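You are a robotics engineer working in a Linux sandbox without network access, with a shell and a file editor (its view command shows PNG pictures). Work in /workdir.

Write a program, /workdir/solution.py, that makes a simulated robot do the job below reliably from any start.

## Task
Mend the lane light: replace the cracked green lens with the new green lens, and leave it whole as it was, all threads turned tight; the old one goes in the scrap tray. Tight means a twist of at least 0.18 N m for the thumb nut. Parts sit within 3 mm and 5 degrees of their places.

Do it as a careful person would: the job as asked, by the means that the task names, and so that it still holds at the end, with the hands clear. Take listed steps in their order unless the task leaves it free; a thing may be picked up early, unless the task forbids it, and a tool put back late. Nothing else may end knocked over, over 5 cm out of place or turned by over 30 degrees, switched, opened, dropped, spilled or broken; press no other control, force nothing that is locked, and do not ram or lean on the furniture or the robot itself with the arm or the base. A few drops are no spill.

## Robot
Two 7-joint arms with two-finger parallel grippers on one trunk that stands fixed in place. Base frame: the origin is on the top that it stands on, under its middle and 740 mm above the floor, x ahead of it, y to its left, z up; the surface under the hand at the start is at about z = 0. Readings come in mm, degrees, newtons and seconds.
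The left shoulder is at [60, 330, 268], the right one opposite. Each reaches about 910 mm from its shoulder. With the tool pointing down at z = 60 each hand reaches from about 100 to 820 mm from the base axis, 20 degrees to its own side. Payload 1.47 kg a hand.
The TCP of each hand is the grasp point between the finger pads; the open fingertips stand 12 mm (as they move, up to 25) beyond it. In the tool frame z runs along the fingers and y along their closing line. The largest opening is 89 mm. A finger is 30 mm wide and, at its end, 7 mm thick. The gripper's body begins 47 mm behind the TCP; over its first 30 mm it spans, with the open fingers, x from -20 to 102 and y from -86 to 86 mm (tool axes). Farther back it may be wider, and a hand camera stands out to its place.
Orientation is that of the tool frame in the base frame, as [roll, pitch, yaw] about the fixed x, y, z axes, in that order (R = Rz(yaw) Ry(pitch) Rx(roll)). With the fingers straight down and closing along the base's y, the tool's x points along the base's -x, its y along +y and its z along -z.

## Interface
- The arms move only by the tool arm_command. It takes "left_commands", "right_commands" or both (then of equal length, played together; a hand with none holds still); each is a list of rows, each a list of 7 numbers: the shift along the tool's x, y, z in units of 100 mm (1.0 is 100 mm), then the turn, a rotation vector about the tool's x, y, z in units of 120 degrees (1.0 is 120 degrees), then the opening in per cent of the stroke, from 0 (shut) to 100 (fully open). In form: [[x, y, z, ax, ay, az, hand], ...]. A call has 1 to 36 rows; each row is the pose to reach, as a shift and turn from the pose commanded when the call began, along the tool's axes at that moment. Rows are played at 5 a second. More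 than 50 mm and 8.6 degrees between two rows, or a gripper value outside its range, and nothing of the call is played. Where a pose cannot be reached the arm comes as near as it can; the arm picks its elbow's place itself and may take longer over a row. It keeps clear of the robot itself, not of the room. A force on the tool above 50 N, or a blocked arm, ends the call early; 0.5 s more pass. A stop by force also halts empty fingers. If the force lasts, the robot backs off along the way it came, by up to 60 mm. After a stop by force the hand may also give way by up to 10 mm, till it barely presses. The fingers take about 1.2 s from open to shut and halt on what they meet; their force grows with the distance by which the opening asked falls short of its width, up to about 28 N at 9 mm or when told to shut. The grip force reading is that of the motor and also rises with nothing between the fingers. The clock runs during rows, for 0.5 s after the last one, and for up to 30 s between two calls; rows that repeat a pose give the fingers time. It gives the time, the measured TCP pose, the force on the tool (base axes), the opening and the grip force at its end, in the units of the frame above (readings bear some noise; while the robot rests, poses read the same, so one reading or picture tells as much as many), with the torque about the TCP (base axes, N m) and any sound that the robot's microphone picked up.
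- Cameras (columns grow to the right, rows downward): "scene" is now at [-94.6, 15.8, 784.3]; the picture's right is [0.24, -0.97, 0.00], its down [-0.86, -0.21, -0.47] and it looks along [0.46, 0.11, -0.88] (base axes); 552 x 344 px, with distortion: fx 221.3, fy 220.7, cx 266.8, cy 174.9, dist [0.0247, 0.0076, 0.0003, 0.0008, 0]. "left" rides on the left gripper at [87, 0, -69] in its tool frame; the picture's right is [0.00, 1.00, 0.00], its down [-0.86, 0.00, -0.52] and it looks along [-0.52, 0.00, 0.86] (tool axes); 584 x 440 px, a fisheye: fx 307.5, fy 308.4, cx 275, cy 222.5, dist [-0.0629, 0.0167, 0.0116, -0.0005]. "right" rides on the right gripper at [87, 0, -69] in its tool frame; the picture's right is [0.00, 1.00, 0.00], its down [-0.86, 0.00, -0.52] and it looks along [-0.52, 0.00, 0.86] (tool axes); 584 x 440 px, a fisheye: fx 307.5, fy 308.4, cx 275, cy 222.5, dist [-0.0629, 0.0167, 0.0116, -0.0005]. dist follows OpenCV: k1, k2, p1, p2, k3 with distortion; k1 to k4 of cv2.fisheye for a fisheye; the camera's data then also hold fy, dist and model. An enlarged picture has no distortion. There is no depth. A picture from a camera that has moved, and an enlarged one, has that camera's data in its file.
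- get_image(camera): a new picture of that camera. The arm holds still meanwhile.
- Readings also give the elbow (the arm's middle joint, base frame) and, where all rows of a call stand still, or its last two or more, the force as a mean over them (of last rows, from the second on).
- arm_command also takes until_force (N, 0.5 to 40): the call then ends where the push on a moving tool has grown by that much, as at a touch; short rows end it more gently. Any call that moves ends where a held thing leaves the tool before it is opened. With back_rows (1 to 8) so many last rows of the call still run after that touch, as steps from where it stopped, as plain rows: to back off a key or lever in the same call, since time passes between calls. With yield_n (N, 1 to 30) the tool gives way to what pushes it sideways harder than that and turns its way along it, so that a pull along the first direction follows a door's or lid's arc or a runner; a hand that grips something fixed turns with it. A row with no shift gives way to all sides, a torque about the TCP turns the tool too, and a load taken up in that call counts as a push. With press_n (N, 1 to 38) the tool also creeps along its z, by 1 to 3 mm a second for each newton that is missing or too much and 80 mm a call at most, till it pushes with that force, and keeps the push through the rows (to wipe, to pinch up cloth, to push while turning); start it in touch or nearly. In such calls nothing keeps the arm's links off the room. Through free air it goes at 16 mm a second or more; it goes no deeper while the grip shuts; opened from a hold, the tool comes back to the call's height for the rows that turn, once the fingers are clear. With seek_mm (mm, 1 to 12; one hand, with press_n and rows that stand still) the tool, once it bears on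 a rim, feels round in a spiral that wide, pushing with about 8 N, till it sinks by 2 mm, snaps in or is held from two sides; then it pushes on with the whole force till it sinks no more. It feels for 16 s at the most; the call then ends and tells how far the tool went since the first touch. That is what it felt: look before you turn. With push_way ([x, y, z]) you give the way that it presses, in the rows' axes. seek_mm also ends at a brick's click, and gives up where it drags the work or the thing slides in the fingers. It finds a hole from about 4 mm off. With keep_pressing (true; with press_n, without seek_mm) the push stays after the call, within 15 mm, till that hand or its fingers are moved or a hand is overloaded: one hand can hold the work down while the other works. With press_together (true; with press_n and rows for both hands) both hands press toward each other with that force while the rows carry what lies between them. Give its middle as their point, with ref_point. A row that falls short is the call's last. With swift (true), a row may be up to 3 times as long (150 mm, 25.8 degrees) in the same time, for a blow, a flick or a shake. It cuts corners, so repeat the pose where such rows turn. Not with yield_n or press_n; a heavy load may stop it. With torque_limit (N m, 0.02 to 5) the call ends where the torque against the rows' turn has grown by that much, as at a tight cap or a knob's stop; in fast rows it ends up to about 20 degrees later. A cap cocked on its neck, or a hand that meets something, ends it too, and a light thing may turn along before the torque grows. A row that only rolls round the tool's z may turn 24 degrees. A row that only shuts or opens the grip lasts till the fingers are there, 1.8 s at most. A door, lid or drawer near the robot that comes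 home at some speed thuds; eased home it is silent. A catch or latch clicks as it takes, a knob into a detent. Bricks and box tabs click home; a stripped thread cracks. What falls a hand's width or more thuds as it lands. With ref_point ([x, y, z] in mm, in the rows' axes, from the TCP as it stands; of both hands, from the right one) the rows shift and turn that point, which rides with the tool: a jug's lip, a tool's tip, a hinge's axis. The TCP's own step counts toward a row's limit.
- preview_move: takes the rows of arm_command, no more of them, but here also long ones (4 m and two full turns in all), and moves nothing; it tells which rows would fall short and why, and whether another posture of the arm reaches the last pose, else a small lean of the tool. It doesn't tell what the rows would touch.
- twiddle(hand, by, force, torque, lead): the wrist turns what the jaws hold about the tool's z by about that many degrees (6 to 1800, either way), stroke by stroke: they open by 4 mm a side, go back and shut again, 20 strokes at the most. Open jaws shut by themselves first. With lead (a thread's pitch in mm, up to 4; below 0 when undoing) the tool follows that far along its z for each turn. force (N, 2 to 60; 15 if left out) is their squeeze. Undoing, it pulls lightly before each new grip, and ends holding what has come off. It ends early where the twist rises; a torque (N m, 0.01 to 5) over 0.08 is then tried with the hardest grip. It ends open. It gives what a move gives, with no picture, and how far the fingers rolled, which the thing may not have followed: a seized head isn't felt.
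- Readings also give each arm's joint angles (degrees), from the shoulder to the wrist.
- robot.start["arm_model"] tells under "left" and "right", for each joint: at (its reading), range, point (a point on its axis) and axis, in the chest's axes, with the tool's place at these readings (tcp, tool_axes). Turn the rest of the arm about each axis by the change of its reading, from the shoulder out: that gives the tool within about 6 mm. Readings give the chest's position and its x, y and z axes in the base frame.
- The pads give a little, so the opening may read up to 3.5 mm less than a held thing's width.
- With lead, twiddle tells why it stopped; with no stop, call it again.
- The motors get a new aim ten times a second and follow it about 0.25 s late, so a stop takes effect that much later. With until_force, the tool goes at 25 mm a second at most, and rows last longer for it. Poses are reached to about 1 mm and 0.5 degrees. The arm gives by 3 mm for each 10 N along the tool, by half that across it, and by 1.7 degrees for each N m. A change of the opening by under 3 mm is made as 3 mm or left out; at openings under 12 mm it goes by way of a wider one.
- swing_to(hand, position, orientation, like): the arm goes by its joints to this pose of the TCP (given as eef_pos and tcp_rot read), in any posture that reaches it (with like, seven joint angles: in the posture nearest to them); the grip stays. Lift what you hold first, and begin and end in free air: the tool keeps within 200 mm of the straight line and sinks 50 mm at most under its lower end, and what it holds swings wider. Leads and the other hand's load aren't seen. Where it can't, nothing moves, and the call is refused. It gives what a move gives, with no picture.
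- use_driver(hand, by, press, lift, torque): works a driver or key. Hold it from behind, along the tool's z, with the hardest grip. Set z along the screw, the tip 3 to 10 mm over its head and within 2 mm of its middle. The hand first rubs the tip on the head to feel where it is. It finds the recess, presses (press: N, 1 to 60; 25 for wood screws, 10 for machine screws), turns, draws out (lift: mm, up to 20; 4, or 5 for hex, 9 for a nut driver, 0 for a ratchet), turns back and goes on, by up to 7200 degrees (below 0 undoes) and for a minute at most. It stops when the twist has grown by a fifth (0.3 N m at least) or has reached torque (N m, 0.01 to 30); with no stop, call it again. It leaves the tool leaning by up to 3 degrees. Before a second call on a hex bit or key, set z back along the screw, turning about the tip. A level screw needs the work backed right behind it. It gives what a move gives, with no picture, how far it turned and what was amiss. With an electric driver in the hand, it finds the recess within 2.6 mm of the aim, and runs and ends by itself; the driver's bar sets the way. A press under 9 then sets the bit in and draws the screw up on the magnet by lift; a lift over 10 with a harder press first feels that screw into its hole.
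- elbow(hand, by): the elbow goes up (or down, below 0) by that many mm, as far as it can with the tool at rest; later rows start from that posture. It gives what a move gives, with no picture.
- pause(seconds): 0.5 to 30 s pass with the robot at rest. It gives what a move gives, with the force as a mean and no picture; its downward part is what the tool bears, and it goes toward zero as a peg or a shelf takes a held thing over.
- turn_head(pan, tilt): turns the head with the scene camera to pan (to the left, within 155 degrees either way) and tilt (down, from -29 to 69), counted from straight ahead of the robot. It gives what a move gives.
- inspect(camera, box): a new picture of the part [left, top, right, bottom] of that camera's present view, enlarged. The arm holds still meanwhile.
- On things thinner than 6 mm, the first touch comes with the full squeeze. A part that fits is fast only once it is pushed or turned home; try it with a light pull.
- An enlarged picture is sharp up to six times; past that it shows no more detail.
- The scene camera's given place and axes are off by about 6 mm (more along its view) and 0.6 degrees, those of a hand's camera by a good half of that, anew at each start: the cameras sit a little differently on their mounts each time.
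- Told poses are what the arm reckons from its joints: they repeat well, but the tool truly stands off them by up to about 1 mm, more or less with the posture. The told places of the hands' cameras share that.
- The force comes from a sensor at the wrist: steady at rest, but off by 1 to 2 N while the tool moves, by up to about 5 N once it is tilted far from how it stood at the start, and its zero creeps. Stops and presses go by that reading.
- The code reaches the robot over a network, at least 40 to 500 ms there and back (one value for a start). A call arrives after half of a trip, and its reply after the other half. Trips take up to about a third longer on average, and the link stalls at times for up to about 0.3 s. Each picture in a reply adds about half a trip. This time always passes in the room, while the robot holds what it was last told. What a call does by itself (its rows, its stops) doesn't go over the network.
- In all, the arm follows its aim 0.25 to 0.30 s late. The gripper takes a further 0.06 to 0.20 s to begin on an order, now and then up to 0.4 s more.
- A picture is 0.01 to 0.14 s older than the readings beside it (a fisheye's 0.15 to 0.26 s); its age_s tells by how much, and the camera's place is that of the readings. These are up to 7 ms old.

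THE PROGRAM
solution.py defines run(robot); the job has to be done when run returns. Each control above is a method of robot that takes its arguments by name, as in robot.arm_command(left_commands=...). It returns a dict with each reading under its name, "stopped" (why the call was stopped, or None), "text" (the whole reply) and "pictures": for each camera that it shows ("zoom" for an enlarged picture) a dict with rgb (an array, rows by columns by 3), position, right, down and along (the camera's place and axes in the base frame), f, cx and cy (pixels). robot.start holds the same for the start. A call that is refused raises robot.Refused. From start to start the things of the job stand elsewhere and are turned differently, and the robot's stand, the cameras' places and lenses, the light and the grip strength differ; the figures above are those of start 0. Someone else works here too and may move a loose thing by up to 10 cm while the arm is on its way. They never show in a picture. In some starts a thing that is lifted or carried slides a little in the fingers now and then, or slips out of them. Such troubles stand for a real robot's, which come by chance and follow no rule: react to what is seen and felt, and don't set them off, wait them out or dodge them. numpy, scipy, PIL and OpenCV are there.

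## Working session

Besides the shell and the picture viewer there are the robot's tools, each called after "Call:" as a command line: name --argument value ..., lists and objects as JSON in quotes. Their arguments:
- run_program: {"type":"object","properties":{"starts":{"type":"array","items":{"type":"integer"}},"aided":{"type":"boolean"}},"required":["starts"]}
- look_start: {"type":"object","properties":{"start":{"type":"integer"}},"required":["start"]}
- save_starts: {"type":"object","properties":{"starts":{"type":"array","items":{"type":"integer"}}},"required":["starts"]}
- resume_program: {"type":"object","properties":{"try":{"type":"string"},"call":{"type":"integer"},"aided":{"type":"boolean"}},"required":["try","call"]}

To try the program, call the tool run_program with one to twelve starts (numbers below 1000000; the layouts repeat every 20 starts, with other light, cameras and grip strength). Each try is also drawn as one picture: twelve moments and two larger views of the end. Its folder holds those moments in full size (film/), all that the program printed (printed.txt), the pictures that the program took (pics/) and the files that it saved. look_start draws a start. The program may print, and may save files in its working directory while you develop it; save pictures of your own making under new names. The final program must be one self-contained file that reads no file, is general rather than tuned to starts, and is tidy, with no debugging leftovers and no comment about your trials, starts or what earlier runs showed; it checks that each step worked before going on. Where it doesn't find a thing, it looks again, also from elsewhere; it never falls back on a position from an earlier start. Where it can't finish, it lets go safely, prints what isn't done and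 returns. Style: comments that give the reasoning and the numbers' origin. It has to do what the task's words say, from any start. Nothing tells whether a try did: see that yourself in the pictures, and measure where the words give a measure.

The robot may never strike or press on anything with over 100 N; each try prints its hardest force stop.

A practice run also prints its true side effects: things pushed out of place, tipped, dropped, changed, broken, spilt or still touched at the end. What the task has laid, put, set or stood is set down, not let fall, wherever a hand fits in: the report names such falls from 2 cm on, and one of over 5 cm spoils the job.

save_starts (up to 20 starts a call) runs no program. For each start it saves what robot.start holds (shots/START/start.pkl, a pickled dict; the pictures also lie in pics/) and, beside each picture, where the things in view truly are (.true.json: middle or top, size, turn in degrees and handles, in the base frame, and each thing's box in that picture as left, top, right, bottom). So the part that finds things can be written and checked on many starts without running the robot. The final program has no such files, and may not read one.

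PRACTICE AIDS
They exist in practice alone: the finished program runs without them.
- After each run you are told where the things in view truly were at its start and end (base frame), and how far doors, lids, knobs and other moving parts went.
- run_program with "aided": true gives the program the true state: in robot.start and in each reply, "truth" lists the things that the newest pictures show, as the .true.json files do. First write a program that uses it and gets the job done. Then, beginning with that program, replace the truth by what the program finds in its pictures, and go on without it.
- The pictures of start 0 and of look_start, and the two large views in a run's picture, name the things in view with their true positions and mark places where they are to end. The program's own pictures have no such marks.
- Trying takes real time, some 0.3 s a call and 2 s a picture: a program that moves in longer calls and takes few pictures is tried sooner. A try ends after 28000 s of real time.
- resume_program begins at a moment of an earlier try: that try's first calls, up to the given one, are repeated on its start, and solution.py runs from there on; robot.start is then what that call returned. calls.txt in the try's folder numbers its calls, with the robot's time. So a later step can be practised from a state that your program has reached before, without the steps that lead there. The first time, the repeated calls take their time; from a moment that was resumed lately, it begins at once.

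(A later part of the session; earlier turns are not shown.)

```bash
cd /workdir && cat src/c_plan.py src/d_arm.py
```

```text
# ---------------------------------------------------------------------------------------------
# Planning. A hand always comes straight down on its work and leaves straight up, so a plan is
# just a yaw for the hand at which the arm reaches well and nothing is in its way.
# ---------------------------------------------------------------------------------------------

def hand_turn(yaw, lean=0.0):
    """Tool axes: fingers down, camera toward yaw, the wrist tipped over to that side by lean."""
    angles = np.stack(np.broadcast_arrays(yaw, 180.0, -lean), -1)
    return Rotation.from_euler("ZXY", angles, degrees=True).as_matrix()


@dataclass(frozen=True, eq=False)
class Hold:
    """How the hand holds a part: its lean, and the point the part rests on, in tool axes."""
    lean: float
    foot: np.ndarray

    @classmethod
    def at(cls, rise, lean=0.0, back=0.0):
        """The fingers aim at the point rise above the foot; the TCP stays back from that."""
        return cls(lean, hand_turn(0.0, lean).T @ (-rise * UP) + back * UP)

    def pose(self, foot, yaw):
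        turn = hand_turn(yaw, self.lean)
        return foot - turn @ self.foot, turn

    def tipped(self, shape):
        """The same grip with the part on its side: the hand leans 90 degrees the other way."""
        lean = self.lean - np.copysign(90.0, self.lean)
        centre = self.foot + hand_turn(0.0, self.lean).T @ (shape.middle * UP)
        return Hold(lean, centre - hand_turn(0.0, lean).T @ (shape.radius * UP))


# The holds on a standing part; the first is the one for work at the post. In all of them the
# fingertips (22 to 25 mm beyond the TCP) stay just over what the part stands on. Over the red
# lens the palm would meet the stud at a rise of 39, so for the green one, lower still, the hand
# has to lean past the post. The table limits the lean: at 40 degrees the camera is just above it.
HOLDS = {GREEN: [Hold.at(25.0, 40.0, 8.0), Hold.at(36.0), Hold.at(25.0, -50.0, 8.0)],
         RED: [Hold.at(43.0), Hold.at(25.0, 40.0, 8.0), Hold.at(25.0, -50.0, 8.0)],
         DRUM: [Hold.at(28.0), Hold.at(22.0, 40.0, 9.0), Hold.at(22.0, -50.0, 9.0)],
         NUT: [Hold.at(29.0), Hold.at(13.0, 40.0, 20.0), Hold.at(13.0, -50.0, 20.0)]}
YAWS = np.arange(0.0, 360.0, 10.0)


def hand_balls(gap):
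    """The hand as balls (x, y, z, radius) in tool axes."""
    half = gap / 2
    paired = np.array([(9, half + 4, 10, 7), (-9, half + 4, 10, 7), (0, half + 8, -12, 14),
                       (0, half + 28, -45, 18), (0, 20, -85, 36), (0, 18, -120, 36)])
    wrist = [(0, 0, -160, 42), (0, 0, -205, 42), (0, 0, -247, 48)]
    plug_and_camera = [(-38, 0, -100, 20), (60, 0, -115, 20), (96, 0, -84, 26)]
    return np.vstack([paired, paired * (1, -1, 1, 1), wrist, plug_and_camera])


class Chain:
    """The kinematics of one arm, for many postures at once."""

    def __init__(self, model, chest):
        self.rest, self.range = np.array(model["at"], float), np.array(model["range"], float)
        self.points, self.tcp = np.array(model["point"]) + chest, np.array(model["tcp"]) + chest
        self.axes = np.array(model["axis"]) / length(np.array(model["axis"]))[:, None]
        self.tool = np.array(model["tool_axes"]).T
        self.shoulder = self.points[0]
        self.range[3, 0] = 35.0     # the elbow is stretched at 23 degrees

    def forward(self, joints):
        """TCP, tool axes, and each joint's point and axis."""
        turn, shift = np.tile(np.eye(3), (len(joints), 1, 1)), 0.0
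        points, axes = [], []
        for point, axis, angle in zip(self.points, self.axes, np.radians(joints - self.rest).T):
            points.append(turn @ point + shift)
            axes.append(turn @ axis)
            turn = turn @ Rotation.from_rotvec(angle[:, None] * axis).as_matrix()
            shift = points[-1] - turn @ point
        return turn @ self.tcp + shift, turn @ self.tool, np.stack(points, 1), np.stack(axes, 1)

    def inverse(self, tcp, turn, joints=None):
        """Joints for these poses, and the degrees they have to spare. Like the robot's own
        control, it changes the joints it starts from (else a plain elbow-up posture) least."""
        if joints is None:
            joints = np.tile([0.0, -10.0, 0.0, 120.0, 0.0, 70.0, 0.0], (len(tcp), 1))
            joints[:, 0] = self.axes[0, 2] * bearing(tcp - 247 * turn[:, :, 2] - self.shoulder)
            _, now, _, axes = self.forward(joints)
            joints[:, 6] = axes[:, 6, 2] * wrap(bearing(turn[:, :, 1]) - bearing(now[:, :, 1]))
        for _ in range(14):     # damped Newton steps; 300 mm weigh as much as one radian
            at, now, points, axes = self.forward(joints)
            miss = np.hstack([(tcp - at) / 300, np.cross(now, turn, axis=1).sum(2) / 2])
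            rates = np.concatenate([np.cross(axes, at[:, None] - points) / 300, axes], -1)
            step = np.linalg.solve(rates @ rates.transpose(0, 2, 1) + 1e-3 * np.eye(7),
                                   rates @ miss[..., None])[..., 0]
            joints = joints + np.degrees(step / np.maximum(1.0, length(step) / 0.3)[:, None])
        spare = np.minimum(joints - self.range[:, 0], self.range[:, 1] - joints).min(1)
        return joints, np.where(length(miss) < 0.005, spare, -99.0)

    def balls(self, joints, gap):
        """Centres and radii of balls that cover the hand and the forearm."""
        tcp, turn, points, _ = self.forward(joints)
        hand = hand_balls(gap)
        forearm = np.linspace(points[:, 4], points[:, 3], 7, axis=1)[:, :4]
        centres = np.hstack([tcp[:, None] + hand[:, :3] @ turn.transpose(0, 2, 1), forearm])
        return centres, np.append(hand[:, 3], [50.0] * 4)


@dataclass(eq=False)
class Part:
    """A loose part, and what is known of where it is."""
    name: str
    shape: Shape
    seat: float                 # the height of its foot on the whole light
    place: str = "post"         # or "table", "tray", "hand", "lost"
    foot: np.ndarray = None     # the point under its middle that it rests on
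    axis: np.ndarray = field(default_factory=UP.copy)       # toward the end that belongs on top
    turned: float = 0.0         # its yaw since the start; while it is held, less the hand's
    fallen: bool = False        # if so, it is not known which end is which

    @property
    def lies(self):
        return abs(self.axis[2]) < 0.5

    @property
    def upright(self):
        return not self.lies and (self.fallen or self.axis[2] > 0)

    def holds(self):
        """Pairs of holds to take and to leave it with, the best first. If it is not upright,
        those tip it by a quarter turn toward that; the last pair only moves it."""
        holds = HOLDS[self.shape]
        if self.upright:
            return [(hold, hold) for hold in holds]
        tipping = [(hold, hold.tipped(self.shape)) for hold in holds if hold.lean]
        if self.lies:
            flat = Hold.at(self.shape.radius + 13.0)
            return [pair[::-1] for pair in tipping] + [(flat, flat)]
        return tipping + [(holds[0], holds[0])]

    def yaws(self, hold):
        """The hand's yaws for taking it. If it lies, an upright hand takes it by its sides or
        by its faces; a hand that is to stand it up leans toward the end that goes on top."""
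        if not self.lies:
            return YAWS
        step = 90.0 if hold.lean == 0 else 180.0 if self.fallen else 360.0
        return bearing(self.axis) + 180.0 * (hold.lean < 0) + np.arange(0.0, 360.0, step)


def local(pose, points):
    """Level coordinates of points in the frame (x, y, yaw)."""
    offset = points[..., :2] - pose[:2]
    return offset @ heading(pose[2])[:2], offset @ heading(pose[2] + 90)[:2]


class Room:
    """What stands on the table."""

    def __init__(self, shoulders, parts):
        self.shoulders, self.parts = shoulders, parts
        self.light = self.tray = self.leaflet = None

    def stack_top(self, but=()):
        return BASE_TOP + sum(part.shape.height for part in self.parts
                              if part.place == "post" and part not in but)

    def in_tray(self, points):
        u, v = np.abs(local(self.tray, points))
        return (u < TRAY_HALF[0]) & (v < TRAY_HALF[1])

    def place_of(self, foot):
        if length(foot[:2] - self.light) < POST_RADIUS:
            return "post"
        return "tray" if self.in_tray(foot) else "table"

    def distance(self, points, but=()):
        """How far points are, at least, from everything but the things listed."""
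        z = points[..., 2]
        pillars = [((0.0, 0.0), 80.0, 130.0), ((-25.0, 0.0), 65.0, 900.0)]      # the head's mast
        pillars += [(shoulder, 70.0, 330.0) for shoulder in self.shoulders]
        for part in self.parts:
            if part.place in ("table", "tray") and part not in but:
                radius, height = part.shape.radius, part.shape.height
                if part.lies:
                    radius, height = np.hypot(radius, height / 2), 2 * radius
                pillars.append((part.foot, radius, part.foot[2] + height))
        if self.light is not None and "post" not in but:
            pillars += [(self.light, 68.0, 8.0), (self.light, GREEN.radius, self.stack_top(but)),
                        (self.light, POST_RADIUS, STUD_TOP)]
        gaps = [np.maximum(length(points[..., :2] - xy[:2]) - radius, z - top)
                for xy, radius, top in pillars]
        if self.tray is not None:
            u, v = np.abs(local(self.tray, points))
            outside = np.maximum(u - TRAY_HALF[0], v - TRAY_HALF[1])
            wall = np.abs(outside + 5) - 5 if "tray" in but else outside
            gaps.append(np.maximum(wall, z - TRAY_RIM))
        slope = np.radians(LEAFLET_SLOPE)
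        faces = [z - LEAFLET_LENGTH * np.sin(slope)]    # till it is found, it may be anywhere
        if self.leaflet is not None:
            u, v = local(self.leaflet, points)
            faces += [np.abs(u) - LEAFLET_HALF, v - LEAFLET_DEPTH,
                      z * np.cos(slope) - v * np.sin(slope)]
        gaps.append(np.max(faces, axis=0))
        return np.min(gaps, axis=0)

    def clearance(self, chain, joints, gap, but=()):
        """The free space round the hand and forearm in these postures: to the things on the
        table, and to the other arm, from whose shoulder the robot keeps its wrist 190 mm off."""
        centres, radii = chain.balls(joints, gap)
        other = max(self.shoulders, key=lambda shoulder: length(shoulder - chain.shoulder))
        apart = length(centres[..., :2] - other[:2]) - 140.0
        return (np.stack([self.distance(centres, but), apart]) - radii).min(-1)

    def ease(self, chain, hold, feet, yaws, gap, but=()):
        """How well the arm comes down on each foot at each yaw: below 0 not at all, from 1 on
        with 25 mm and 25 degrees to spare; beyond that, more only breaks ties."""
        tcp, turn = hold.pose(np.repeat(feet.reshape(-1, 3), len(yaws), axis=0),
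                              np.tile(yaws, feet.size // 3))
        joints, margins = None, []
        for at in np.linspace(at_height(tcp, np.maximum(tcp[:, 2], CRUISE[0])), tcp, 4):
            joints, spare = chain.inverse(at, turn, joints)
            # The balls stand some 5 mm proud of the real hand.
            margins.append([spare / 25, (self.clearance(chain, joints, gap, but).min(0) + 5) / 30])
        margins = np.min(margins, axis=0).reshape(2, *feet.shape[:-1], len(yaws))
        least = margins.min(0)
        return np.minimum(least, 1.0) + (least > 0) * 0.05 * np.minimum(margins, 2.5).sum(0)

    def free_spots(self, part):
        """Places to stand a part on, the roomy ones near the light first. The table's edge is
        not known, but it is sure to span all that stands on it."""
        stands = [self.light, *(shoulder[:2] for shoulder in self.shoulders)]
        stands += [other.foot[:2] for other in self.parts if other.place == "table"]
        for pose, corners in ((self.tray, grid((-1, 1), (-1, 1)) * TRAY_HALF),
                              (self.leaflet, grid((-1, 1), (0, 1)) * (LEAFLET_HALF, LEAFLET_DEPTH))):
            stands.extend(pose[:2] + corners @ heading(pose[2] + np.array([0, 90]))[:, :2])
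        hull = cv2.convexHull(np.array(stands, np.float32))
        spots = at_height([xy for xy in patch(self.light, 400, 25)
                           if cv2.pointPolygonTest(hull, tuple(xy), False) > 0], 0.0)
        room = np.minimum(self.distance(spots, [part]), 100.0)
        # Within 240 mm of a shoulder, its own arm is cramped and the other one is kept off.
        cramped = sum(np.maximum(240.0 - length(spots[:, :2] - shoulder[:2]), 0.0)
                      for shoulder in self.shoulders)
        order = np.argsort(0.15 * length(spots[:, :2] - self.light) + cramped - room)
        return spots[order][room[order] > part.shape.radius + 15][:60]

    def resting_points(self, part, places, eye):
        """The points, at these places or up the post, on which the eye could see a part rest."""
        top = self.stack_top([part])
        feet = at_height(places, np.where(length(places - self.light) < GREEN.radius, top,
                                          TRAY_FLOOR * self.in_tray(places)))
        for share in np.linspace(0.0, min(1.0, CRUISE[0] / eye[2]), 8)[:-1]:
            points = feet + part.shape.height * UP
            feet = feet[self.distance(points + share * (eye - points), [part, "tray"]) > 0]
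        return np.vstack([feet, [at_height(self.light, z) for z in np.linspace(top, STUD_TOP, 40)]])


def first_good(ease, enough):
    """The first of several choices that is easy enough, or else nearly as easy as any."""
    if np.max(ease, initial=0.0) <= 0:
        raise Mishap("no hand finds a free way for it")
    return np.argmax(ease >= min(enough, 0.8 * np.max(ease)))


# ---------------------------------------------------------------------------------------------
# Moving.
# ---------------------------------------------------------------------------------------------

class Arm:
    """One arm. Rows count from the commanded pose, which the robot doesn't tell: aim tracks it."""

    STROKE = 88.8

    def __init__(self, robot, side):
        self.robot, self.side = robot, side
        self.chain = Chain(robot.start["arm_model"][side], np.array(robot.start["chest position"]))
        self.camera_error = np.zeros(6)     # its mount's shift and turn, in tool axes
        self.post = None                    # where the post is by this arm's own reckoning
        self.load = None                    # the shape that it carries
        self.read(robot.start)
        self.opening = self.gap

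    def read(self, reply):
        """Take over a reply's readings, aim at where the hand is, and give the cause of a stop."""
        self.tcp, angles, self.gap, self.joints, self.moment = (
            np.array(reply[f"{self.side}_{name}"], float)
            for name in ("eef_pos", "tcp_rot", "finger_gap", "joint angles", "moment"))
        self.turn = Rotation.from_euler("xyz", angles, degrees=True).as_matrix()
        self.aim = self.tcp, self.turn
        return reply["stopped"]

    @property
    def yaw(self):
        return bearing(self.turn[:, 1]) + 90.0

    @property
    def holding(self):
        """Whether the load is still there; fingers that lose it may shut on the post instead."""
        return self.load is not None and self.gap > 0.8 * self.load.radius

    def follow(self, reply):
        """Like read, for a move, in which the load may have slipped out."""
        stopped = self.read(reply)
        if self.load and (not self.holding or "left the tool" in (stopped or "")):
            raise Mishap("it slipped out of the fingers")
        return stopped

    def rows(self, tcp, turn, step):
        """A straight way in rows of step mm, and one more for the arm to catch up."""
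        start, axes = self.aim
        shift = axes.T @ (tcp - start)
        roll = Rotation.from_matrix(axes.T @ turn).as_rotvec(degrees=True)
        count = min(35, 1 + int(max(length(shift) / step, length(roll) / 8)))
        shares = np.minimum(np.arange(1, count + 2) / count, 1.0)
        hand = min(100.0, float(100 * self.opening / self.STROKE))
        rows = np.outer(shares, [*(shift / 100), *(roll / 120)]).tolist()
        return {f"{self.side}_commands": [[*row, hand] for row in rows]}

    def feel(self, tcp, turn=None, step=4.0, **options):
        """Go straight toward a pose; gives the cause if the robot stopped on the way."""
        turn = self.aim[1] if turn is None else turn
        stopped = self.follow(self.robot.arm_command(**self.rows(tcp, turn, step), **options))
        gave_way = "yield_n" in options or "press_n" in options
        if not stopped and not gave_way and length(self.tcp - tcp) < 5:
            self.aim = tcp, turn
        return stopped

    def move(self, tcp, turn=None, step=45.0, **options):
        """Go straight to a pose through what should be free air."""
        self.expect(tcp, self.feel(tcp, turn, step, **options))

    def expect(self, tcp, stopped):
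        if stopped or length(self.tcp - tcp) >= 5:
            raise Mishap(f"the {self.side} hand " + ("met something" if stopped else "fell short"))

    def fingers(self, opening):
        if opening != self.opening:
            self.opening, self.load = opening, None
            self.feel(*self.aim)

    def rise(self, height, **options):
        if self.aim[0][2] < height - 2:
            self.move(at_height(self.aim[0], height), **options)

    def reaches(self, tcp):
        reply = self.robot.preview_move(**self.rows(tcp, self.aim[1], 45.0))
        return "fall short" not in reply["text"]

    def swing(self, tcp, turn, posture):
        stopped = self.follow(self.robot.swing_to(
            hand=self.side, position=tcp.tolist(), like=posture.tolist(),
            orientation=Rotation.from_matrix(turn).as_euler("xyz", degrees=True).tolist()))
        self.expect(tcp, stopped)
        self.aim = tcp, turn

    def fly(self, room, tcp, turn):
        """Rise, and swing by the joints to above a pose, at the lowest height that is clear."""
        def way(height):
            start, end = (at_height(at, max(height, at[2])) for at in (self.aim[0], tcp))
            first, _ = self.chain.inverse(start[None], self.turn[None], self.joints[None])
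            last, _ = self.chain.inverse(end[None], turn[None])
            return np.linspace(first[0], last[0], 31)

        def clear(height):
            joints = way(height)
            to_arm = room.clearance(self.chain, joints, self.STROKE)[0].min()
            to_load = room.distance(self.chain.forward(joints)[0]).min() - 52   # a lens's far edge
            return min(to_arm, to_load, 8.0) - height / 100

        height = max(CRUISE, key=clear)
        postures = way(height)
        path, turns, _, _ = self.chain.forward(postures)
        self.rise(height)
        # A swing may stray 200 mm from the straight line, so a wide arc is made in two.
        if length(path[15] - (path[0] + path[-1]) / 2) > 130:
            self.swing(path[15], turns[15], postures[15])
        self.swing(at_height(tcp, max(height, tcp[2])), turn, postures[-1])

    def park(self, room):
        """High up and out to the arm's own side, out of the other arm's and the head's way."""
        outward = 65.0 * np.sign(self.chain.shoulder[1])
        tcp = at_height(self.chain.shoulder + 380 * heading(outward), 450.0)
        if length(self.tcp[:2] - tcp[:2]) > 20:
            self.fly(room, tcp, hand_turn(outward))

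    def twiddle(self, by, torque):
        """Turn the nut along its thread (M6: 1 mm a turn); gives the cause of a stop and the roll."""
        reply = self.robot.twiddle(hand=self.side, by=by, force=20, torque=torque,
                                   lead=float(np.sign(by)))
        stopped = self.read(reply)
        self.opening = self.gap if self.gap > 2 * NUT.radius + 4 else 0.0
        return stopped, abs(reply["fingers rolled"])

    def look(self):
        picture = self.robot.get_image(camera=self.side)["pictures"][self.side]
        shift, twist = self.camera_error.reshape(2, 3) @ self.turn.T
        view = View(picture, shift, spin(twist))
        balls = [ball for ball in hand_balls(self.gap) if ball[2] > -50]      # the fingers
        if self.load:
            balls.append(np.array([0.0, 0.0, 15.0, 0.6 * self.gap]))         # and what they hold
        view.blockers = [(self.tcp + self.turn @ ball[:3], ball[3] + 7) for ball in balls]
        return view.balance(self.tcp, 200.0)
```

```bash
cd /workdir && cat src/e_job.py
```

```text
# ---------------------------------------------------------------------------------------------
# Finding things.
# ---------------------------------------------------------------------------------------------

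TABLE = grid(np.arange(-50.0, 800.0, 4.0), np.arange(-750.0, 750.0, 4.0))       # all in reach


class Scout:
    """Moves the head and the hands about, and keeps the room up to date with what they see."""

    def __init__(self, robot, parts):
        self.robot = robot
        self.arms = [Arm(robot, "left"), Arm(robot, "right")]
        self.room = Room([arm.chain.shoulder for arm in self.arms], parts)
        self.head_error = np.zeros(3)

    def nearest_arms(self, *places):
        return sorted(self.arms, key=lambda arm: max(length(arm.chain.shoulder[:2] - xy[:2])
                                                     for xy in places))

    def park(self, but=None):
        for arm in self.arms:
            if arm is not but:
                arm.park(self.room)

    def hover(self, arm, hold, foot, above, ease, yaws=YAWS):
        """Bring the hand above a place, at the easiest yaw at which the robot can go on down."""
        for index in np.argsort(-ease)[:6]:
            if ease[index] <= 0:
                break
            self.park(but=arm)
            tcp, turn = hold.pose(foot, yaws[index])
            try:
                arm.fly(self.room, tcp + above * UP, turn)
            except self.robot.Refused:
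                continue
            if arm.reaches(tcp):
                if arm.tcp[2] > tcp[2] + above + 2:
                    arm.move(tcp + above * UP)
                return yaws[index]
        raise Mishap(f"the {arm.side} hand finds no free way down")

    def look_down(self, arms, xy, height, yaws=YAWS, lean=0.0):
        """The view from above a place, by the first arm that gets there: a list of one or none."""
        hold, foot = Hold.at(0.0, lean), at_height(xy, height)
        for arm in arms:
            try:
                ease = self.room.ease(arm.chain, hold, foot, yaws, arm.gap)
                self.hover(arm, hold, foot, 0.0, ease, yaws)
                return [arm.look()]
            except Mishap:
                continue
        return []

    def all_views(self, near=None):
        """Ever more views of the table: of a likely place, the head's, the hands' outward."""
        if near is not None:
            yield from self.look_down(self.nearest_arms(near), near, CRUISE[1])
        self.park()
        self.robot.turn_head(pan=0, tilt=62)
        picture = self.robot.get_image(camera="scene")["pictures"]["scene"]
        yield View(picture, self.head_error).balance((280.0, 0.0), 250.0)
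        for reach, facing, angle in grid((280.0, 430.0), (180.0, 0.0), (35.0, -35.0, 0.0)):
            xy, yaws = reach * heading(angle), angle + facing + np.arange(-30.0, 31.0, 10.0)
            yield from self.look_down(self.nearest_arms(xy), xy, CRUISE[-1], yaws)

    def find(self, name, finder, sure):
        for view in self.all_views():
            pose, score = finder(view, TABLE[::3])
            note(name, pose, score)
            if score > sure:
                return pose
        raise Mishap(f"the {name} is nowhere to be seen")

    def sight_nut(self, view, near):
        """The middle of the nut, taken to be as high as on the whole light; None if not seen."""
        seat = self.room.stack_top() - NUT.height
        foot, _, score = find_ring(view, NUT, at_height(patch(near, 48, 3), seat))
        note("nut", foot, score)
        if score > 0.65 and view.has("dark", view.arc(foot, 23.0, -90, 90)).mean() < 0.5:
            return foot + NUT.middle * UP
        return None

    def calibrate(self, arm, xy):
        """Find the post and the hand camera's error together: seen from all sides, the nut
        has to be in one place. The error alone would spoil a fit that has 0.8 mm of play."""
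        sights = []
        for yaws, height, lean in ((YAWS[:6], 295, 0), (YAWS[12:18], 295, 0), (YAWS[24:30], 295, 0),
                                   (YAWS, 400, 0), (YAWS, 305, HOLDS[GREEN][0].lean)):
            for view in self.look_down([arm], xy, height, yaws, lean):
                middle = self.sight_nut(view, xy)
                if middle is not None:
                    sights.append((view.origin, middle - view.origin, arm.turn))
                    xy = middle[:2]

        def misses(guess):
            error, found = guess[2:], []
            for origin, ray, turn in sights:
                shift, way = turn @ error[:3], spin(turn @ error[3:]) @ ray
                found.extend((origin + shift + way * (ray[2] - shift[2]) / way[2])[:2] - guess[:2])
            # Each over its usual size: 0.4 mm for the arm's pose, 3 mm and 0.35 deg for the mount.
            return np.concatenate([np.array(found) / 0.4, error[:3] / 3.0, error[3:] / 0.35])

        fit = least_squares(misses, [*xy, *np.zeros(6)], loss="soft_l1", f_scale=2.0)
        note("calib", arm.side, fit.x, fit.fun[:-6] * 0.4)
        if np.sum(length(fit.fun[:-6].reshape(-1, 2)) < 4) >= 4:
            arm.post, arm.camera_error = fit.x[:2], fit.x[2:]
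            self.room.light = arm.post

    def find_post(self):
        for view in self.all_views():
            xy, score = find_light(view, TABLE)
            note("light", xy, score)
            if score > 0.15:
                for arm in self.nearest_arms(xy)[::-1]:
                    self.calibrate(arm, xy)
            if self.room.light is not None:
                if view.picture.get("model") != "fisheye":      # the post gives the head's error too
                    self.head_error = at_height(self.room.light - xy, 0.0)
                return
        raise Mishap("the light is nowhere to be seen")

    def sight_tray(self, view):
        """Look whether the tray is where it was, and say so. A view of part of it fits many
        poses, so another pose has to fit clearly better."""
        pose, score = find_tray(view, patch(self.room.tray, 140, 7))
        note("tray close", pose, score, tray_score(view, self.room.tray[None])[0])
        if score < max(0.55, tray_score(view, self.room.tray[None])[0] + 0.1):
            return True
        self.room.tray = pose
        return False

    def sight(self, view, part, places, sure=0.6):
        """Look for a part among these places; note where it is, or that it is lost."""
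        feet = self.room.resting_points(part, places, view.origin)
        foot, axis, score = find_ring(view, part.shape, feet, part.fallen or part.lies)
        note("sight", part.name, foot, axis, score)
        if score < sure:
            part.place = "lost"
            return False
        part.place, part.foot = self.room.place_of(foot), foot
        part.axis = -axis if axis @ part.axis < -0.5 else axis      # from here both ends look alike
        return True

    def search(self, part):
        """Find a part, near where it was or anywhere. Each find is checked from close by, where
        the right thing scores 0.85 or so and others stay under 0.7."""
        last = part.foot
        for view in self.all_views(last):
            for places in [TABLE] if last is None else [patch(last, 160, 4), TABLE]:
                if self.sight(view, part, places):
                    part.place = "lost"
                    for close in self.look_down(self.nearest_arms(part.foot), part.foot, CRUISE[0]):
                        if self.sight(close, part, patch(part.foot, 40, 4), sure=0.72):
                            return
        raise Mishap(f"the {part.name} is nowhere to be seen")


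# ---------------------------------------------------------------------------------------------
# The job.
# ---------------------------------------------------------------------------------------------

# The task asks for 0.18 N m. The margin covers the wrist sensor's noise and the thread's settling.
TIGHT = 0.28


class Job(Scout):
    """The steps of the repair."""

    def __init__(self, robot):
        self.new = Part("new lens", GREEN, BASE_TOP, "lost")
        self.old = Part("cracked lens", GREEN, BASE_TOP)
        self.red = Part("red lens", RED, self.old.seat + GREEN.height)
        self.drum = Part("number drum", DRUM, self.red.seat + RED.height)
        self.nut = Part("thumb nut", NUT, self.drum.seat + DRUM.height)
        super().__init__(robot, [self.new, self.old, self.red, self.drum, self.nut])
        self.grip = self.arms[0], None      # the arm at work, and the hold to leave its part with
        self.numeral = None                 # the bearing and picture of the drum's numeral at first

    def steps(self):
        yield "find the light and what is round it", self.survey
        for verb, part, goal in (("take off", self.nut, "table"), ("take off", self.drum, "table"),
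                                 ("take off", self.red, "table"), ("scrap", self.old, "tray"),
                                 ("fit", self.new, "post"), ("fit", self.red, "post"),
                                 ("fit", self.drum, "post"), ("screw on", self.nut, "post")):
            yield f"{verb} the {part.name}", functools.partial(self.bring, part, goal)
        yield "take the hands away", self.park

    def survey(self):
        room = self.room
        self.find_post()
        for part in (self.old, self.red, self.drum, self.nut):
            part.foot = at_height(room.light, part.seat)
        room.leaflet = self.find("leaflet", find_leaflet, 0.72)
        room.tray = self.find("tray", find_tray, 0.55)
        self.search(self.new)
        for view in self.look_down(self.nearest_arms(room.tray), room.tray, CRUISE[0]):
            self.sight_tray(view)

    # Choosing how to carry a part

    def ease(self, arm, hold, part, place, feet, yaws=YAWS):
        """How well the arm takes or leaves the part at a place, for each foot and yaw."""
        ease = self.room.ease(arm.chain, hold, feet, yaws, part.shape.opening, [part, place])
        if place == "post" and (arm.post is None or hold is not HOLDS[part.shape][0]):
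            return np.minimum(ease, -1.0)
        return ease

    def stand_up_ease(self, part, feet, bearings):
        """How well the part could be stood up, lying there with its upper end toward these."""
        return np.max([self.ease(arm, hold.tipped(part.shape), part, "table", feet,
                                 bearings + 180.0 * (hold.lean > 0))
                       for arm in self.arms for hold in HOLDS[part.shape] if hold.lean], axis=0)

    def route(self, part, goal):
        """The arm, the two holds, the place and the spot for the next carry: to the goal if one
        grip does it, else to a free spot from which another grip or the other arm can go on."""
        last, foot = "post", at_height(self.room.light, part.seat)
        if goal == "tray":
            last, foot = "tray", at_height(self.room.tray, TRAY_FLOOR)
        spots = self.room.free_spots(part)

        def at_spots(arm, hold):
            return self.ease(arm, hold, part, "table", spots, YAWS[::3]).max(1)

        def at_last(arm, hold):
            return self.ease(arm, hold, part, last, foot).max()

        usual = HOLDS[part.shape][0]
        onward = np.max([np.minimum(at_spots(arm, usual), at_last(arm, usual))
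                         for arm in self.arms], axis=0)
        if not part.upright:
            onward = np.minimum(onward, self.stand_up_ease(part, spots, YAWS[::3]).max(1))
        direct, indirect = [], []
        for (take, leave), arm in itertools.product(part.holds(), self.nearest_arms(part.foot, foot)):
            start = self.ease(arm, take, part, part.place, part.foot, part.yaws(take)).max()
            if take is leave and not part.upright:
                start /= 5      # that only makes room for standing it up
            if goal == "tray" or goal == "post" and part.upright:
                direct.append((min(start, at_last(arm, leave)), arm, take, leave, goal, foot))
            there = np.minimum(at_spots(arm, leave), onward)
            if np.any(there > 0):
                spot = spots[first_good(there, 0.8)]
                indirect.append((min(start, there.max()), arm, take, leave, "table", spot))
        ways = direct + indirect
        note("ways", np.array([way[0] for way in ways]), len(direct))
        return ways[first_good(np.array([way[0] for way in ways]), 0.5)][1:]

    # Carrying it

    def bring(self, part, goal):
        """Carry a part to the table, the tray or the post, whatever goes wrong on the way.
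        A part that merely fell there is taken up again and put there properly."""
        troubled = False
        for _ in range(24):
            if part.place == "lost" and not troubled:
                self.search(part)
            try:
                if troubled:
                    self.empty_hand(part)
                    troubled = False
                    continue
                self.carry(part, *self.route(part, goal))
                if part.place == goal:
                    return
            except (Mishap, self.robot.Refused) as trouble:
                print(f"The {part.name}: {trouble}.")
                troubled = True
        if goal == "post" or part.place != goal:
            raise Mishap(f"the {part.name} could not be brought to the {goal}")

    def carry(self, part, arm, take, leave, place, foot):
        note("route", part.name, arm.side, take.lean, leave.lean, place, foot)
        self.grip = arm, leave
        self.take(arm, take, part, place)
        if place != "post":
            self.set_down(arm, leave, part, place, foot)
        elif part is self.nut:
            self.screw_on(arm, leave)
        else:
            self.fit(arm, leave, part)

    def empty_hand(self, part):
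        """Get the hand clear after a mishap. A part that it still has is stood on the table,
        so that it can be taken squarely again."""
        arm, hold = self.grip
        arm.read(self.robot.pause(seconds=1.5))     # empty fingers need 1.2 s to shut
        if not arm.holding:
            if part.place == "hand":
                part.place, part.foot, part.axis, part.fallen = "lost", arm.tcp, UP, True
                part.turned += arm.yaw
            arm.fingers(arm.opening or part.shape.opening)
        arm.rise(CRUISE[0], until_force=25)
        if arm.holding:
            spots = self.room.free_spots(part)
            ease = self.ease(arm, hold, part, "table", spots, YAWS[::3]).max(1)
            self.set_down(arm, hold, part, "table", spots[first_good(ease, 0.8)])

    def take(self, arm, hold, part, bound_for):
        """Grip a part and lift it clear. One that is loose is looked at just before."""
        on_post = part.place == "post"
        foot, axis, yaws = part.foot, part.axis, part.yaws(hold)
        if on_post:
            foot = part.foot = at_height(arm.post, foot[2])
        ease = self.ease(arm, hold, part, part.place, foot, yaws)
        if part is self.drum and bound_for == "post":   # the yaw here fixes the one at the post
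            seat = at_height(arm.post, part.seat)
            ease = np.minimum(ease, self.ease(arm, hold, part, "post", seat, yaws - part.turned))
        arm.fingers(part.shape.opening)
        yaw = self.hover(arm, hold, foot, 50.0 if on_post else 95.0, ease, yaws)
        if not on_post:
            if not self.sight(arm.look(), part, patch(foot, 40, 4)):
                raise Mishap("it is not where it was")
            if length(part.foot - foot) > 12 or part.axis @ axis < 0.9:
                raise Mishap("it has moved")
            yaw = min(part.yaws(hold), key=lambda other: abs(wrap(other - yaw)))
            arm.move(*hold.pose(part.foot + 50 * UP, yaw))
        part.place = "lost"     # till the fingers are known to have it
        arm.move(*hold.pose(part.foot, yaw), step=5.0, until_force=6)
        if part is self.nut and on_post:
            self.unscrew(arm, hold)
        if part is self.drum and self.numeral is None:
            self.numeral = numeral(arm.look(), foot + DRUM.middle * UP)
        arm.fingers(0.0)
        by_faces = abs(part.axis @ arm.turn[:, 1]) > 0.5
        if abs(arm.gap - (part.shape.height if by_faces else 2 * part.shape.radius)) > 4.5:
            raise Mishap("it is not between the fingers")
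        arm.load = part.shape
        part.place, part.axis, part.turned = "hand", arm.turn.T @ part.axis, part.turned - arm.yaw
        arm.rise(CRUISE[0], step=20.0)

    def let_go(self, arm, part, place, foot):
        part.place, part.foot = place, foot
        part.axis, part.turned = arm.turn @ part.axis, part.turned + arm.yaw
        arm.fingers(part.shape.opening)
        arm.rise(CRUISE[0])

    def set_down(self, arm, hold, part, place, foot):
        """Lower a part till it touches the table or the tray's floor, and let go of it."""
        for _ in range(4):
            ease = self.ease(arm, hold, part, place, foot)
            axes = hand_turn(YAWS, hold.lean) @ part.axis
            if abs(axes[0, 2]) < 0.5:       # it is laid down so that it can be stood up next
                onward = self.stand_up_ease(part, foot, bearing(axes))
                ease = np.minimum(ease, np.maximum(onward, ease / 100))
            yaw = self.hover(arm, hold, foot, 95.0 if place == "tray" else 60.0, ease)
            if place != "tray" or self.sight_tray(arm.look()):
                break
            foot = at_height(self.room.tray, TRAY_FLOOR)
        else:
            raise Mishap("the tray is not where it was")
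        tcp, _ = hold.pose(foot, yaw)
        touched = arm.feel(tcp - 15 * UP, until_force=4)
        note("set down", arm.tcp - tcp)
        if not touched or arm.tcp[2] > tcp[2] + 12:
            raise Mishap("it did not come down on a free place")
        self.let_go(arm, part, place, foot)

    @staticmethod
    def check_way_up(arm, part, right):
        part.fallen, part.axis = False, arm.turn.T @ (UP if right else -UP)
        if not right:
            raise Mishap("it is upside down")

    def true_hold(self, arm, hold, part):
        """The hold as it is by the hand's camera, for the part may have slid or turned. Changes
        within the picture's own error (2.5 mm, 2.5 degrees) are left to the post's cone."""
        view = arm.look()
        meant = arm.tcp + arm.turn @ hold.foot + part.shape.middle * UP
        centre, score = find_held(view, part.shape, meant, arm.turn)
        note("held", arm.turn.T @ (centre - meant), score)
        if score < 0.6 or np.abs(centre - meant).max() < 2.5:
            centre = meant
        if part is self.drum:
            seen, picture = numeral(view, centre)
            if part.fallen:
                self.check_way_up(arm, part, same_way_up(picture, self.numeral[1]))
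            slip = wrap(seen - self.numeral[0] - part.turned - arm.yaw, 90.0)
            note("drum slip", slip)
            if abs(slip) > 2.5:
                part.turned += slip
        return Hold(hold.lean, hold.foot + arm.turn.T @ (centre - meant))

    def fit(self, arm, hold, part):
        """Lower a lens or the drum over the post to its seat."""
        seat, above = at_height(arm.post, part.seat), STUD_TOP + 15 - part.seat
        yaws = np.array([-part.turned]) if part is self.drum else YAWS
        yaw = self.hover(arm, hold, seat, above, self.ease(arm, hold, part, "post", seat, yaws), yaws)
        hold = self.true_hold(arm, hold, part)
        tcp, turn = hold.pose(seat, -part.turned if part is self.drum else yaw)
        arm.move(tcp + above * UP, turn)
        # The post's cone centres the bore; the hand gives way to it.
        arm.move(tcp + (CONE_TOP + 4 - part.seat) * UP, step=5.0, until_force=6)
        arm.feel(tcp + (CONE_FOOT - 8 - part.seat) * UP, step=2.0, until_force=20, yield_n=2.5)
        note("cone", arm.tcp - tcp)
        touched = arm.feel(at_height(arm.tcp, tcp[2] - 10), until_force=10, yield_n=2.5)
        note("seat", arm.tcp - tcp)
        if not touched or arm.tcp[2] > tcp[2] + 8:
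            raise Mishap("it does not go down to its seat")
        self.let_go(arm, part, "post", seat)

    # The thumb nut

    def unscrew(self, arm, hold):
        """Undo the nut till the hand holds it free. The hand drifts, so it is centred anew."""
        foot = self.nut.foot
        for _ in range(8):
            _, rolled = arm.twiddle(-1800, 0.6)
            if arm.opening == 0:
                arm.rise(arm.tcp[2] + 12, step=3.0, until_force=12)
                return
            foot = at_height(foot, min(foot[2] + rolled / 360, self.nut.seat + THREAD))
            arm.move(*hold.pose(foot, arm.yaw))
        raise Mishap("it does not come off its thread")

    def screw_on(self, arm, hold):
        """Feel the nut onto the start of its thread, run it down and turn it tight."""
        nut = self.nut
        foot = at_height(arm.post, nut.seat + THREAD)
        above = STUD_TOP - foot[2]
        yaw = self.hover(arm, hold, foot, above + 15, self.ease(arm, hold, nut, "post", foot))
        tcp, _ = hold.pose(foot, yaw)
        note(collar_on_top(arm.look(), arm.tcp + arm.turn @ hold.foot + NUT.height * UP))
        if nut.fallen:
            top = arm.tcp + arm.turn @ hold.foot + NUT.height * UP
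            self.check_way_up(arm, nut, not collar_on_top(arm.look(), top))
        arm.feel(tcp + (above + 2) * UP, step=3.0, until_force=4)
        arm.feel(*arm.aim, press_n=6, seek_mm=5)
        note("nut on", arm.tcp - tcp)
        if abs(arm.tcp[2] - tcp[2]) > 3:
            raise Mishap("it did not find the stud")
        # The fingers open between strokes, so till it is tight, the nut is not sure to be there.
        arm.load, nut.place, nut.foot, nut.axis = None, "lost", foot, UP
        for _ in range(6):
            stopped, rolled = arm.twiddle(1800, TIGHT)
            foot = at_height(foot, max(foot[2] - rolled / 360, nut.seat))
            arm.move(*hold.pose(foot, arm.yaw))
            if stopped and self.is_tight(arm):
                break
        else:
            raise Mishap("it does not get tight")
        # The camera looks down on the nut at 45 degrees: if that jammed higher up, it seems
        # to be farther off by as much.
        nut.place, nut.foot = "post", foot
        middle = self.sight_nut(arm.look(), arm.post)
        note("final nut", None if middle is None else local(np.array([*arm.post, arm.yaw + 180]), middle))
        if middle is None or (foot - middle) @ heading(arm.yaw) > 2.2:
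            raise Mishap("it is not down on the drum")
        arm.rise(CRUISE[0])

    def is_tight(self, arm):
        """Whether the nut bears the twist. In a firm grip, a degree's roll adds up to 0.2 N m."""
        rest = arm.moment[2]
        arm.fingers(0.0)
        if abs(arm.gap - 2 * NUT.radius) > 4:
            raise Mishap("it is not between the fingers")
        tcp, turn = arm.aim
        for roll in range(1, 15):
            arm.move(tcp, turn @ spin(roll * UP))
            tight = arm.moment[2] - rest >= TIGHT
            note("twist", arm.moment[2] - rest, rest)
            if tight:
                break
        arm.fingers(NUT.opening)
        arm.move(tcp, turn)
        return tight

    def give_up(self):
        """Leave nothing in the hands and take them away, as far as that can be done."""
        held = [functools.partial(self.empty_hand, part)
                for part in self.room.parts if part.place == "hand"]
        for action in held + [self.park]:
            try:
                action()
            except (Mishap, self.robot.Refused) as trouble:
                print(f"While letting go: {trouble}.")


def run(robot):
    job = Job(robot)
    steps = list(job.steps())
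    try:
        while steps:
            note("==", steps[0][0])
            steps[0][1]()
            steps.pop(0)
        print("Done: the new lens is in, the nut is tight and the cracked lens is in the tray.")
    except (Mishap, robot.Refused) as trouble:
        print(f"Stopped: {trouble}. Not done: " + "; ".join(name for name, _ in steps) + ".")
        job.give_up()
```

```bash
cd /workdir && cat dev/z_dev.py dev/x_tip.py dev/x_drop.py dev/sub.py dev/L.py dev/ctx.sh dev/sum.sh; ls runs | tail -30
```

```text
# ---- dev hooks
import time, traceback
np.set_printoptions(precision=2, suppress=True, linewidth=200)
_LOG = open("log.txt", "w")
_T = [0.0]
def note(*a):
    a = [round(float(x), 2) if isinstance(x, (float, np.floating)) else x for x in a]
    print(f"[{_T[0]:.0f}]", *a, file=_LOG, flush=True)
def note_look(arm, what):
    note("look", what); arm.look()
_print = print
class _Proxy:
    def __init__(s, r):
        s._r = r; s.start = r.start; s.Refused = r.Refused; s.n = 0; s.seen = {}; s.last = r.start; s.pics = []
    def __getattr__(s, name):
        f = getattr(s._r, name)
        def call(**kw):
            s.n += 1
            opts = {k: (np.round(v[-1][:3], 2).tolist() + [round(v[-1][6])] if k.endswith("commands") else np.round(v, 1).tolist() if isinstance(v, list) else v) for k, v in kw.items()}
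            try:
                r = f(**kw)
            except s.Refused as e:
                note("  #", s.n, name, opts, "REFUSED", e); raise
            _T[0] = r.get("t", _T[0])
            side = kw.get("hand") or kw.get("camera") or ("left" if "left_commands" in kw else "right")
            msg = ""
            if side + "_eef_pos" in r:
                s.last = r
                msg = f"p {r[side+'_eef_pos']} gap {r[side+'_finger_gap']} F {r[side+'_contact_force']}"
                if name == "swing_to": msg += f" q {r[side+'_joint angles']}"
            if name == "preview_move": msg = r["text"]
            if name == "twiddle": msg += f" rolled {r.get('fingers rolled')}"
            snd = [l for l in r["text"].split("\n") if "sound" in l or "hear" in l]
            note("  #", s.n, name, opts, msg, "STOP " + r["stopped"] if r.get("stopped") else "", *(["SOUND"] + snd if snd else []))
            if name in ("get_image", "inspect"):
                t = r.get("truth") or []
                t = t["things"] if isinstance(t, dict) else t
                for x in t:
                    v = (x.get("centre", x.get("top")), x["yaw"], x.get("tilt"))
                    if x["name"] == "scrap tray": v = (v[0][:2], v[1])
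                    if s.seen.get(x["name"]) != v:
                        note("      truth", x["name"], *v)
                    s.seen[x["name"]] = v
                p = dict(list(r["pictures"].values())[0])
                p["rgb"] = cv2.imencode(".png", p["rgb"])[1]
                s.pics.append(dict(n=s.n, cam=side, pic=p, truth=t, tcp=s.last.get(side + "_eef_pos"), rot=s.last.get(side + "_tcp_rot"), gap=s.last.get(side + "_finger_gap")))
            return r
        return call
_run = run
def run(robot):
    global print
    import pickle
    def print(*a, **k):
        _print(*a, **k)
        if "file" not in k: note("PRINT", *a)
    p = _Proxy(robot)
    try:
        _run(p)
    except Exception:
        print(traceback.format_exc())
    pickle.dump(p.pics, open("pics.pkl", "wb"))
    _LOG.close()

# ---- dev: tip parts over on purpose
_bring = Job.bring
def _tipbring(self, part, goal):
    r = self.__dict__.setdefault("_r", np.random.default_rng(int(abs(sum(self.robot.start["pictures"]["scene"]["position"]) * 1000))))
    if goal == "post":
        n = 1 if part.shape.height > 40 else r.integers(1, 3)
        part.axis, part.fallen = -UP, False
        note("TIP", part.name, n)
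        for _ in range(6):
            try:
                self.carry(part, *self.route(part, "table"))
            except Mishap as m:
                note("TIPFAIL", m); self.empty_hand(part)
                if part.place == "lost": self.search(part)
            if (part.lies if n == 1 else part.upright): break
        part.place, part.axis, part.fallen = "lost", UP, True
        note("TIPPED")
    _bring(self, part, goal)
Job.bring = _tipbring

# ---- dev: let parts fall on purpose
_rng = [None]; _left = [6]
_feel = Arm.feel
def _dropfeel(self, tcp, turn=None, step=4.0, **o):
    if _rng[0] is None: _rng[0] = np.random.default_rng(int(abs(sum(self.robot.start["pictures"]["scene"]["position"]) * 1000)))
    r = _rng[0]
    if self.load and _left[0] and "press_n" not in o and length(tcp - self.aim[0]) > 10 and r.random() < (0.08 if "until_force" in o else 0.22):
        _left[0] -= 1
        at = self.aim[0] + r.uniform(0.1, 1) * (tcp - self.aim[0])
        _feel(self, at, None, step, **o)
        note("DROP at", self.tcp)
        load, self.load = self.load, None
        self.opening = float(self.gap) + 10
        side = heading(r.uniform(0, 360)) * r.uniform(0, 60) * (self.tcp[2] > 225)
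        _feel(self, self.aim[0] + side, self.aim[1] @ spin(np.array([0, r.uniform(-25, 25) * (self.tcp[2] > 225), 0])), 15.0)
        self.opening = 0.0
        _feel(self, *self.aim)
        self.load = load
        raise Mishap("it slipped out of the fingers")
    return _feel(self, tcp, turn, step, **o)
Arm.feel = _dropfeel
def sub(f,*pairs):
    f='/workdir/'+f; s=open(f).read()
    for a,b in zip(pairs[::2],pairs[1::2]):
        if isinstance(a,tuple):
            i=s.index(a[0]); j=s.index(a[1],i) if a[1] else len(s); s=s[:i]+b+s[j:]
        else:
            assert s.count(a)==1,(s.count(a),a); s=s.replace(a,b)
    open(f,'w').write(s)
import pickle,json,time,sys,glob,os
os.chdir('/workdir')
exec(''.join(open(f).read() for f in sorted(glob.glob('src/*.py'))))
np.set_printoptions(precision=2,suppress=True,linewidth=200)
sys.path.insert(0,'dev')
from mont import mont
def note(*a): pass
def pics(run):
    P=pickle.load(open(glob.glob(f'runs/{run}/pics.pkl')[0],'rb')); out={}
    err={}; main=None
    for l in open(glob.glob(f'runs/{run}/log.txt')[0]):
        if '] calib' in l: err[l.split()[2] if l.split()[2] in ('left','right') else 'main']=np.array(l.split('[')[2].split(']')[0].split(),float)[2:]
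    for p in P:
        p['pic']['rgb']=cv2.imdecode(p['pic']['rgb'],1); p['T']={x['name']:x for x in p['truth']}
        if p['rot'] is not None:
            p['turn']=Rotation.from_euler('xyz',p['rot'],degrees=True).as_matrix(); p['tcp']=np.array(p['tcp'])
            main=main or p['cam']
        p['err']=err.get(p['cam'],err.get('main',np.zeros(6)) if p['cam']==main else np.zeros(6)); p['run']=run
        out[p['n']]=p
    return out
def view(p):
    if p['cam']=='scene': return View(p['pic']).balance((280,0),250)
    return fake(p).look()
def fake(p):
    from types import SimpleNamespace as N
    a=Arm.__new__(Arm); a.side=p['cam']; a.robot=N(get_image=lambda camera:{'pictures':{camera:p['pic']}})
    a.turn,a.tcp,a.gap,a.camera_error=p['turn'],p['tcp'],p['gap'],p['err']; a.load=a.gap<57 and a.tcp[2]>130
    return a
def show(ims,cols=3,sc=1):
    out=[]
    for im in ims:
        lab=''
        if isinstance(im,tuple): im,lab=im
        if isinstance(im,dict): im,lab=im['pic']['rgb'],f"{im['run']} {im['n']} {lab}"
        im=np.ascontiguousarray(im[:,:,::-1]).astype(np.uint8)
        if sc!=1: im=cv2.resize(im,None,fx=sc,fy=sc,interpolation=cv2.INTER_AREA if sc<1 else cv2.INTER_CUBIC)
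        cv2.putText(im,str(lab),(3,14),0,0.45,(0,255,255),1); out.append(im)
    cv2.imwrite('dev/v.png',mont(out,cols))
#!/bin/bash
# ctx.sh run before after [nth]
n=$(grep -n "PRINT" /workdir/runs/$1/log.txt | sed -n "${4:-1}p" | cut -d: -f1)
echo "--- $1"; sed -n "$((n-$2>0?n-$2:1)),$((n+$3))p" /workdir/runs/$1/log.txt | sed -E "s/'//g; s/_commands//; s/arm_command/cmd/; s/\.0([],}])/\1/g; s/, /,/g; s/like: \[[^]]*\],//; s/position: \[[^]]*\],//" | cut -c1-${W:-210}
#!/bin/bash
# sum.sh NNN regex
for d in $(ls -d /workdir/runs/$1* | sort -V); do echo "== $(basename $d) $(tail -1 $d/log.txt | cut -c1-${W:-150})"; [ -n "$2" ] && grep -E "^\[[0-9]+\] ($2)" $d/log.txt | grep -v "PRINT Done" | sed -E 's/ +/ /g; s/\[ /[/g; s/ \]/]/g' | cut -c1-${W:-150} | paste -sd"${D:-\n}"; done
011_start6
011_start7
011_start8
011_start9
012_start12
012_start13
012_start15
012_start16
012_start17
012_start19
012_start3
012_start4
012_start5
012_start6
012_start8
012_start9
013_start0
013_start1
013_start10
013_start11
013_start2
013_start7
014_start0
014_start1
014_start10
014_start2
014_start4
014_start5
014_start6
014_start7
```

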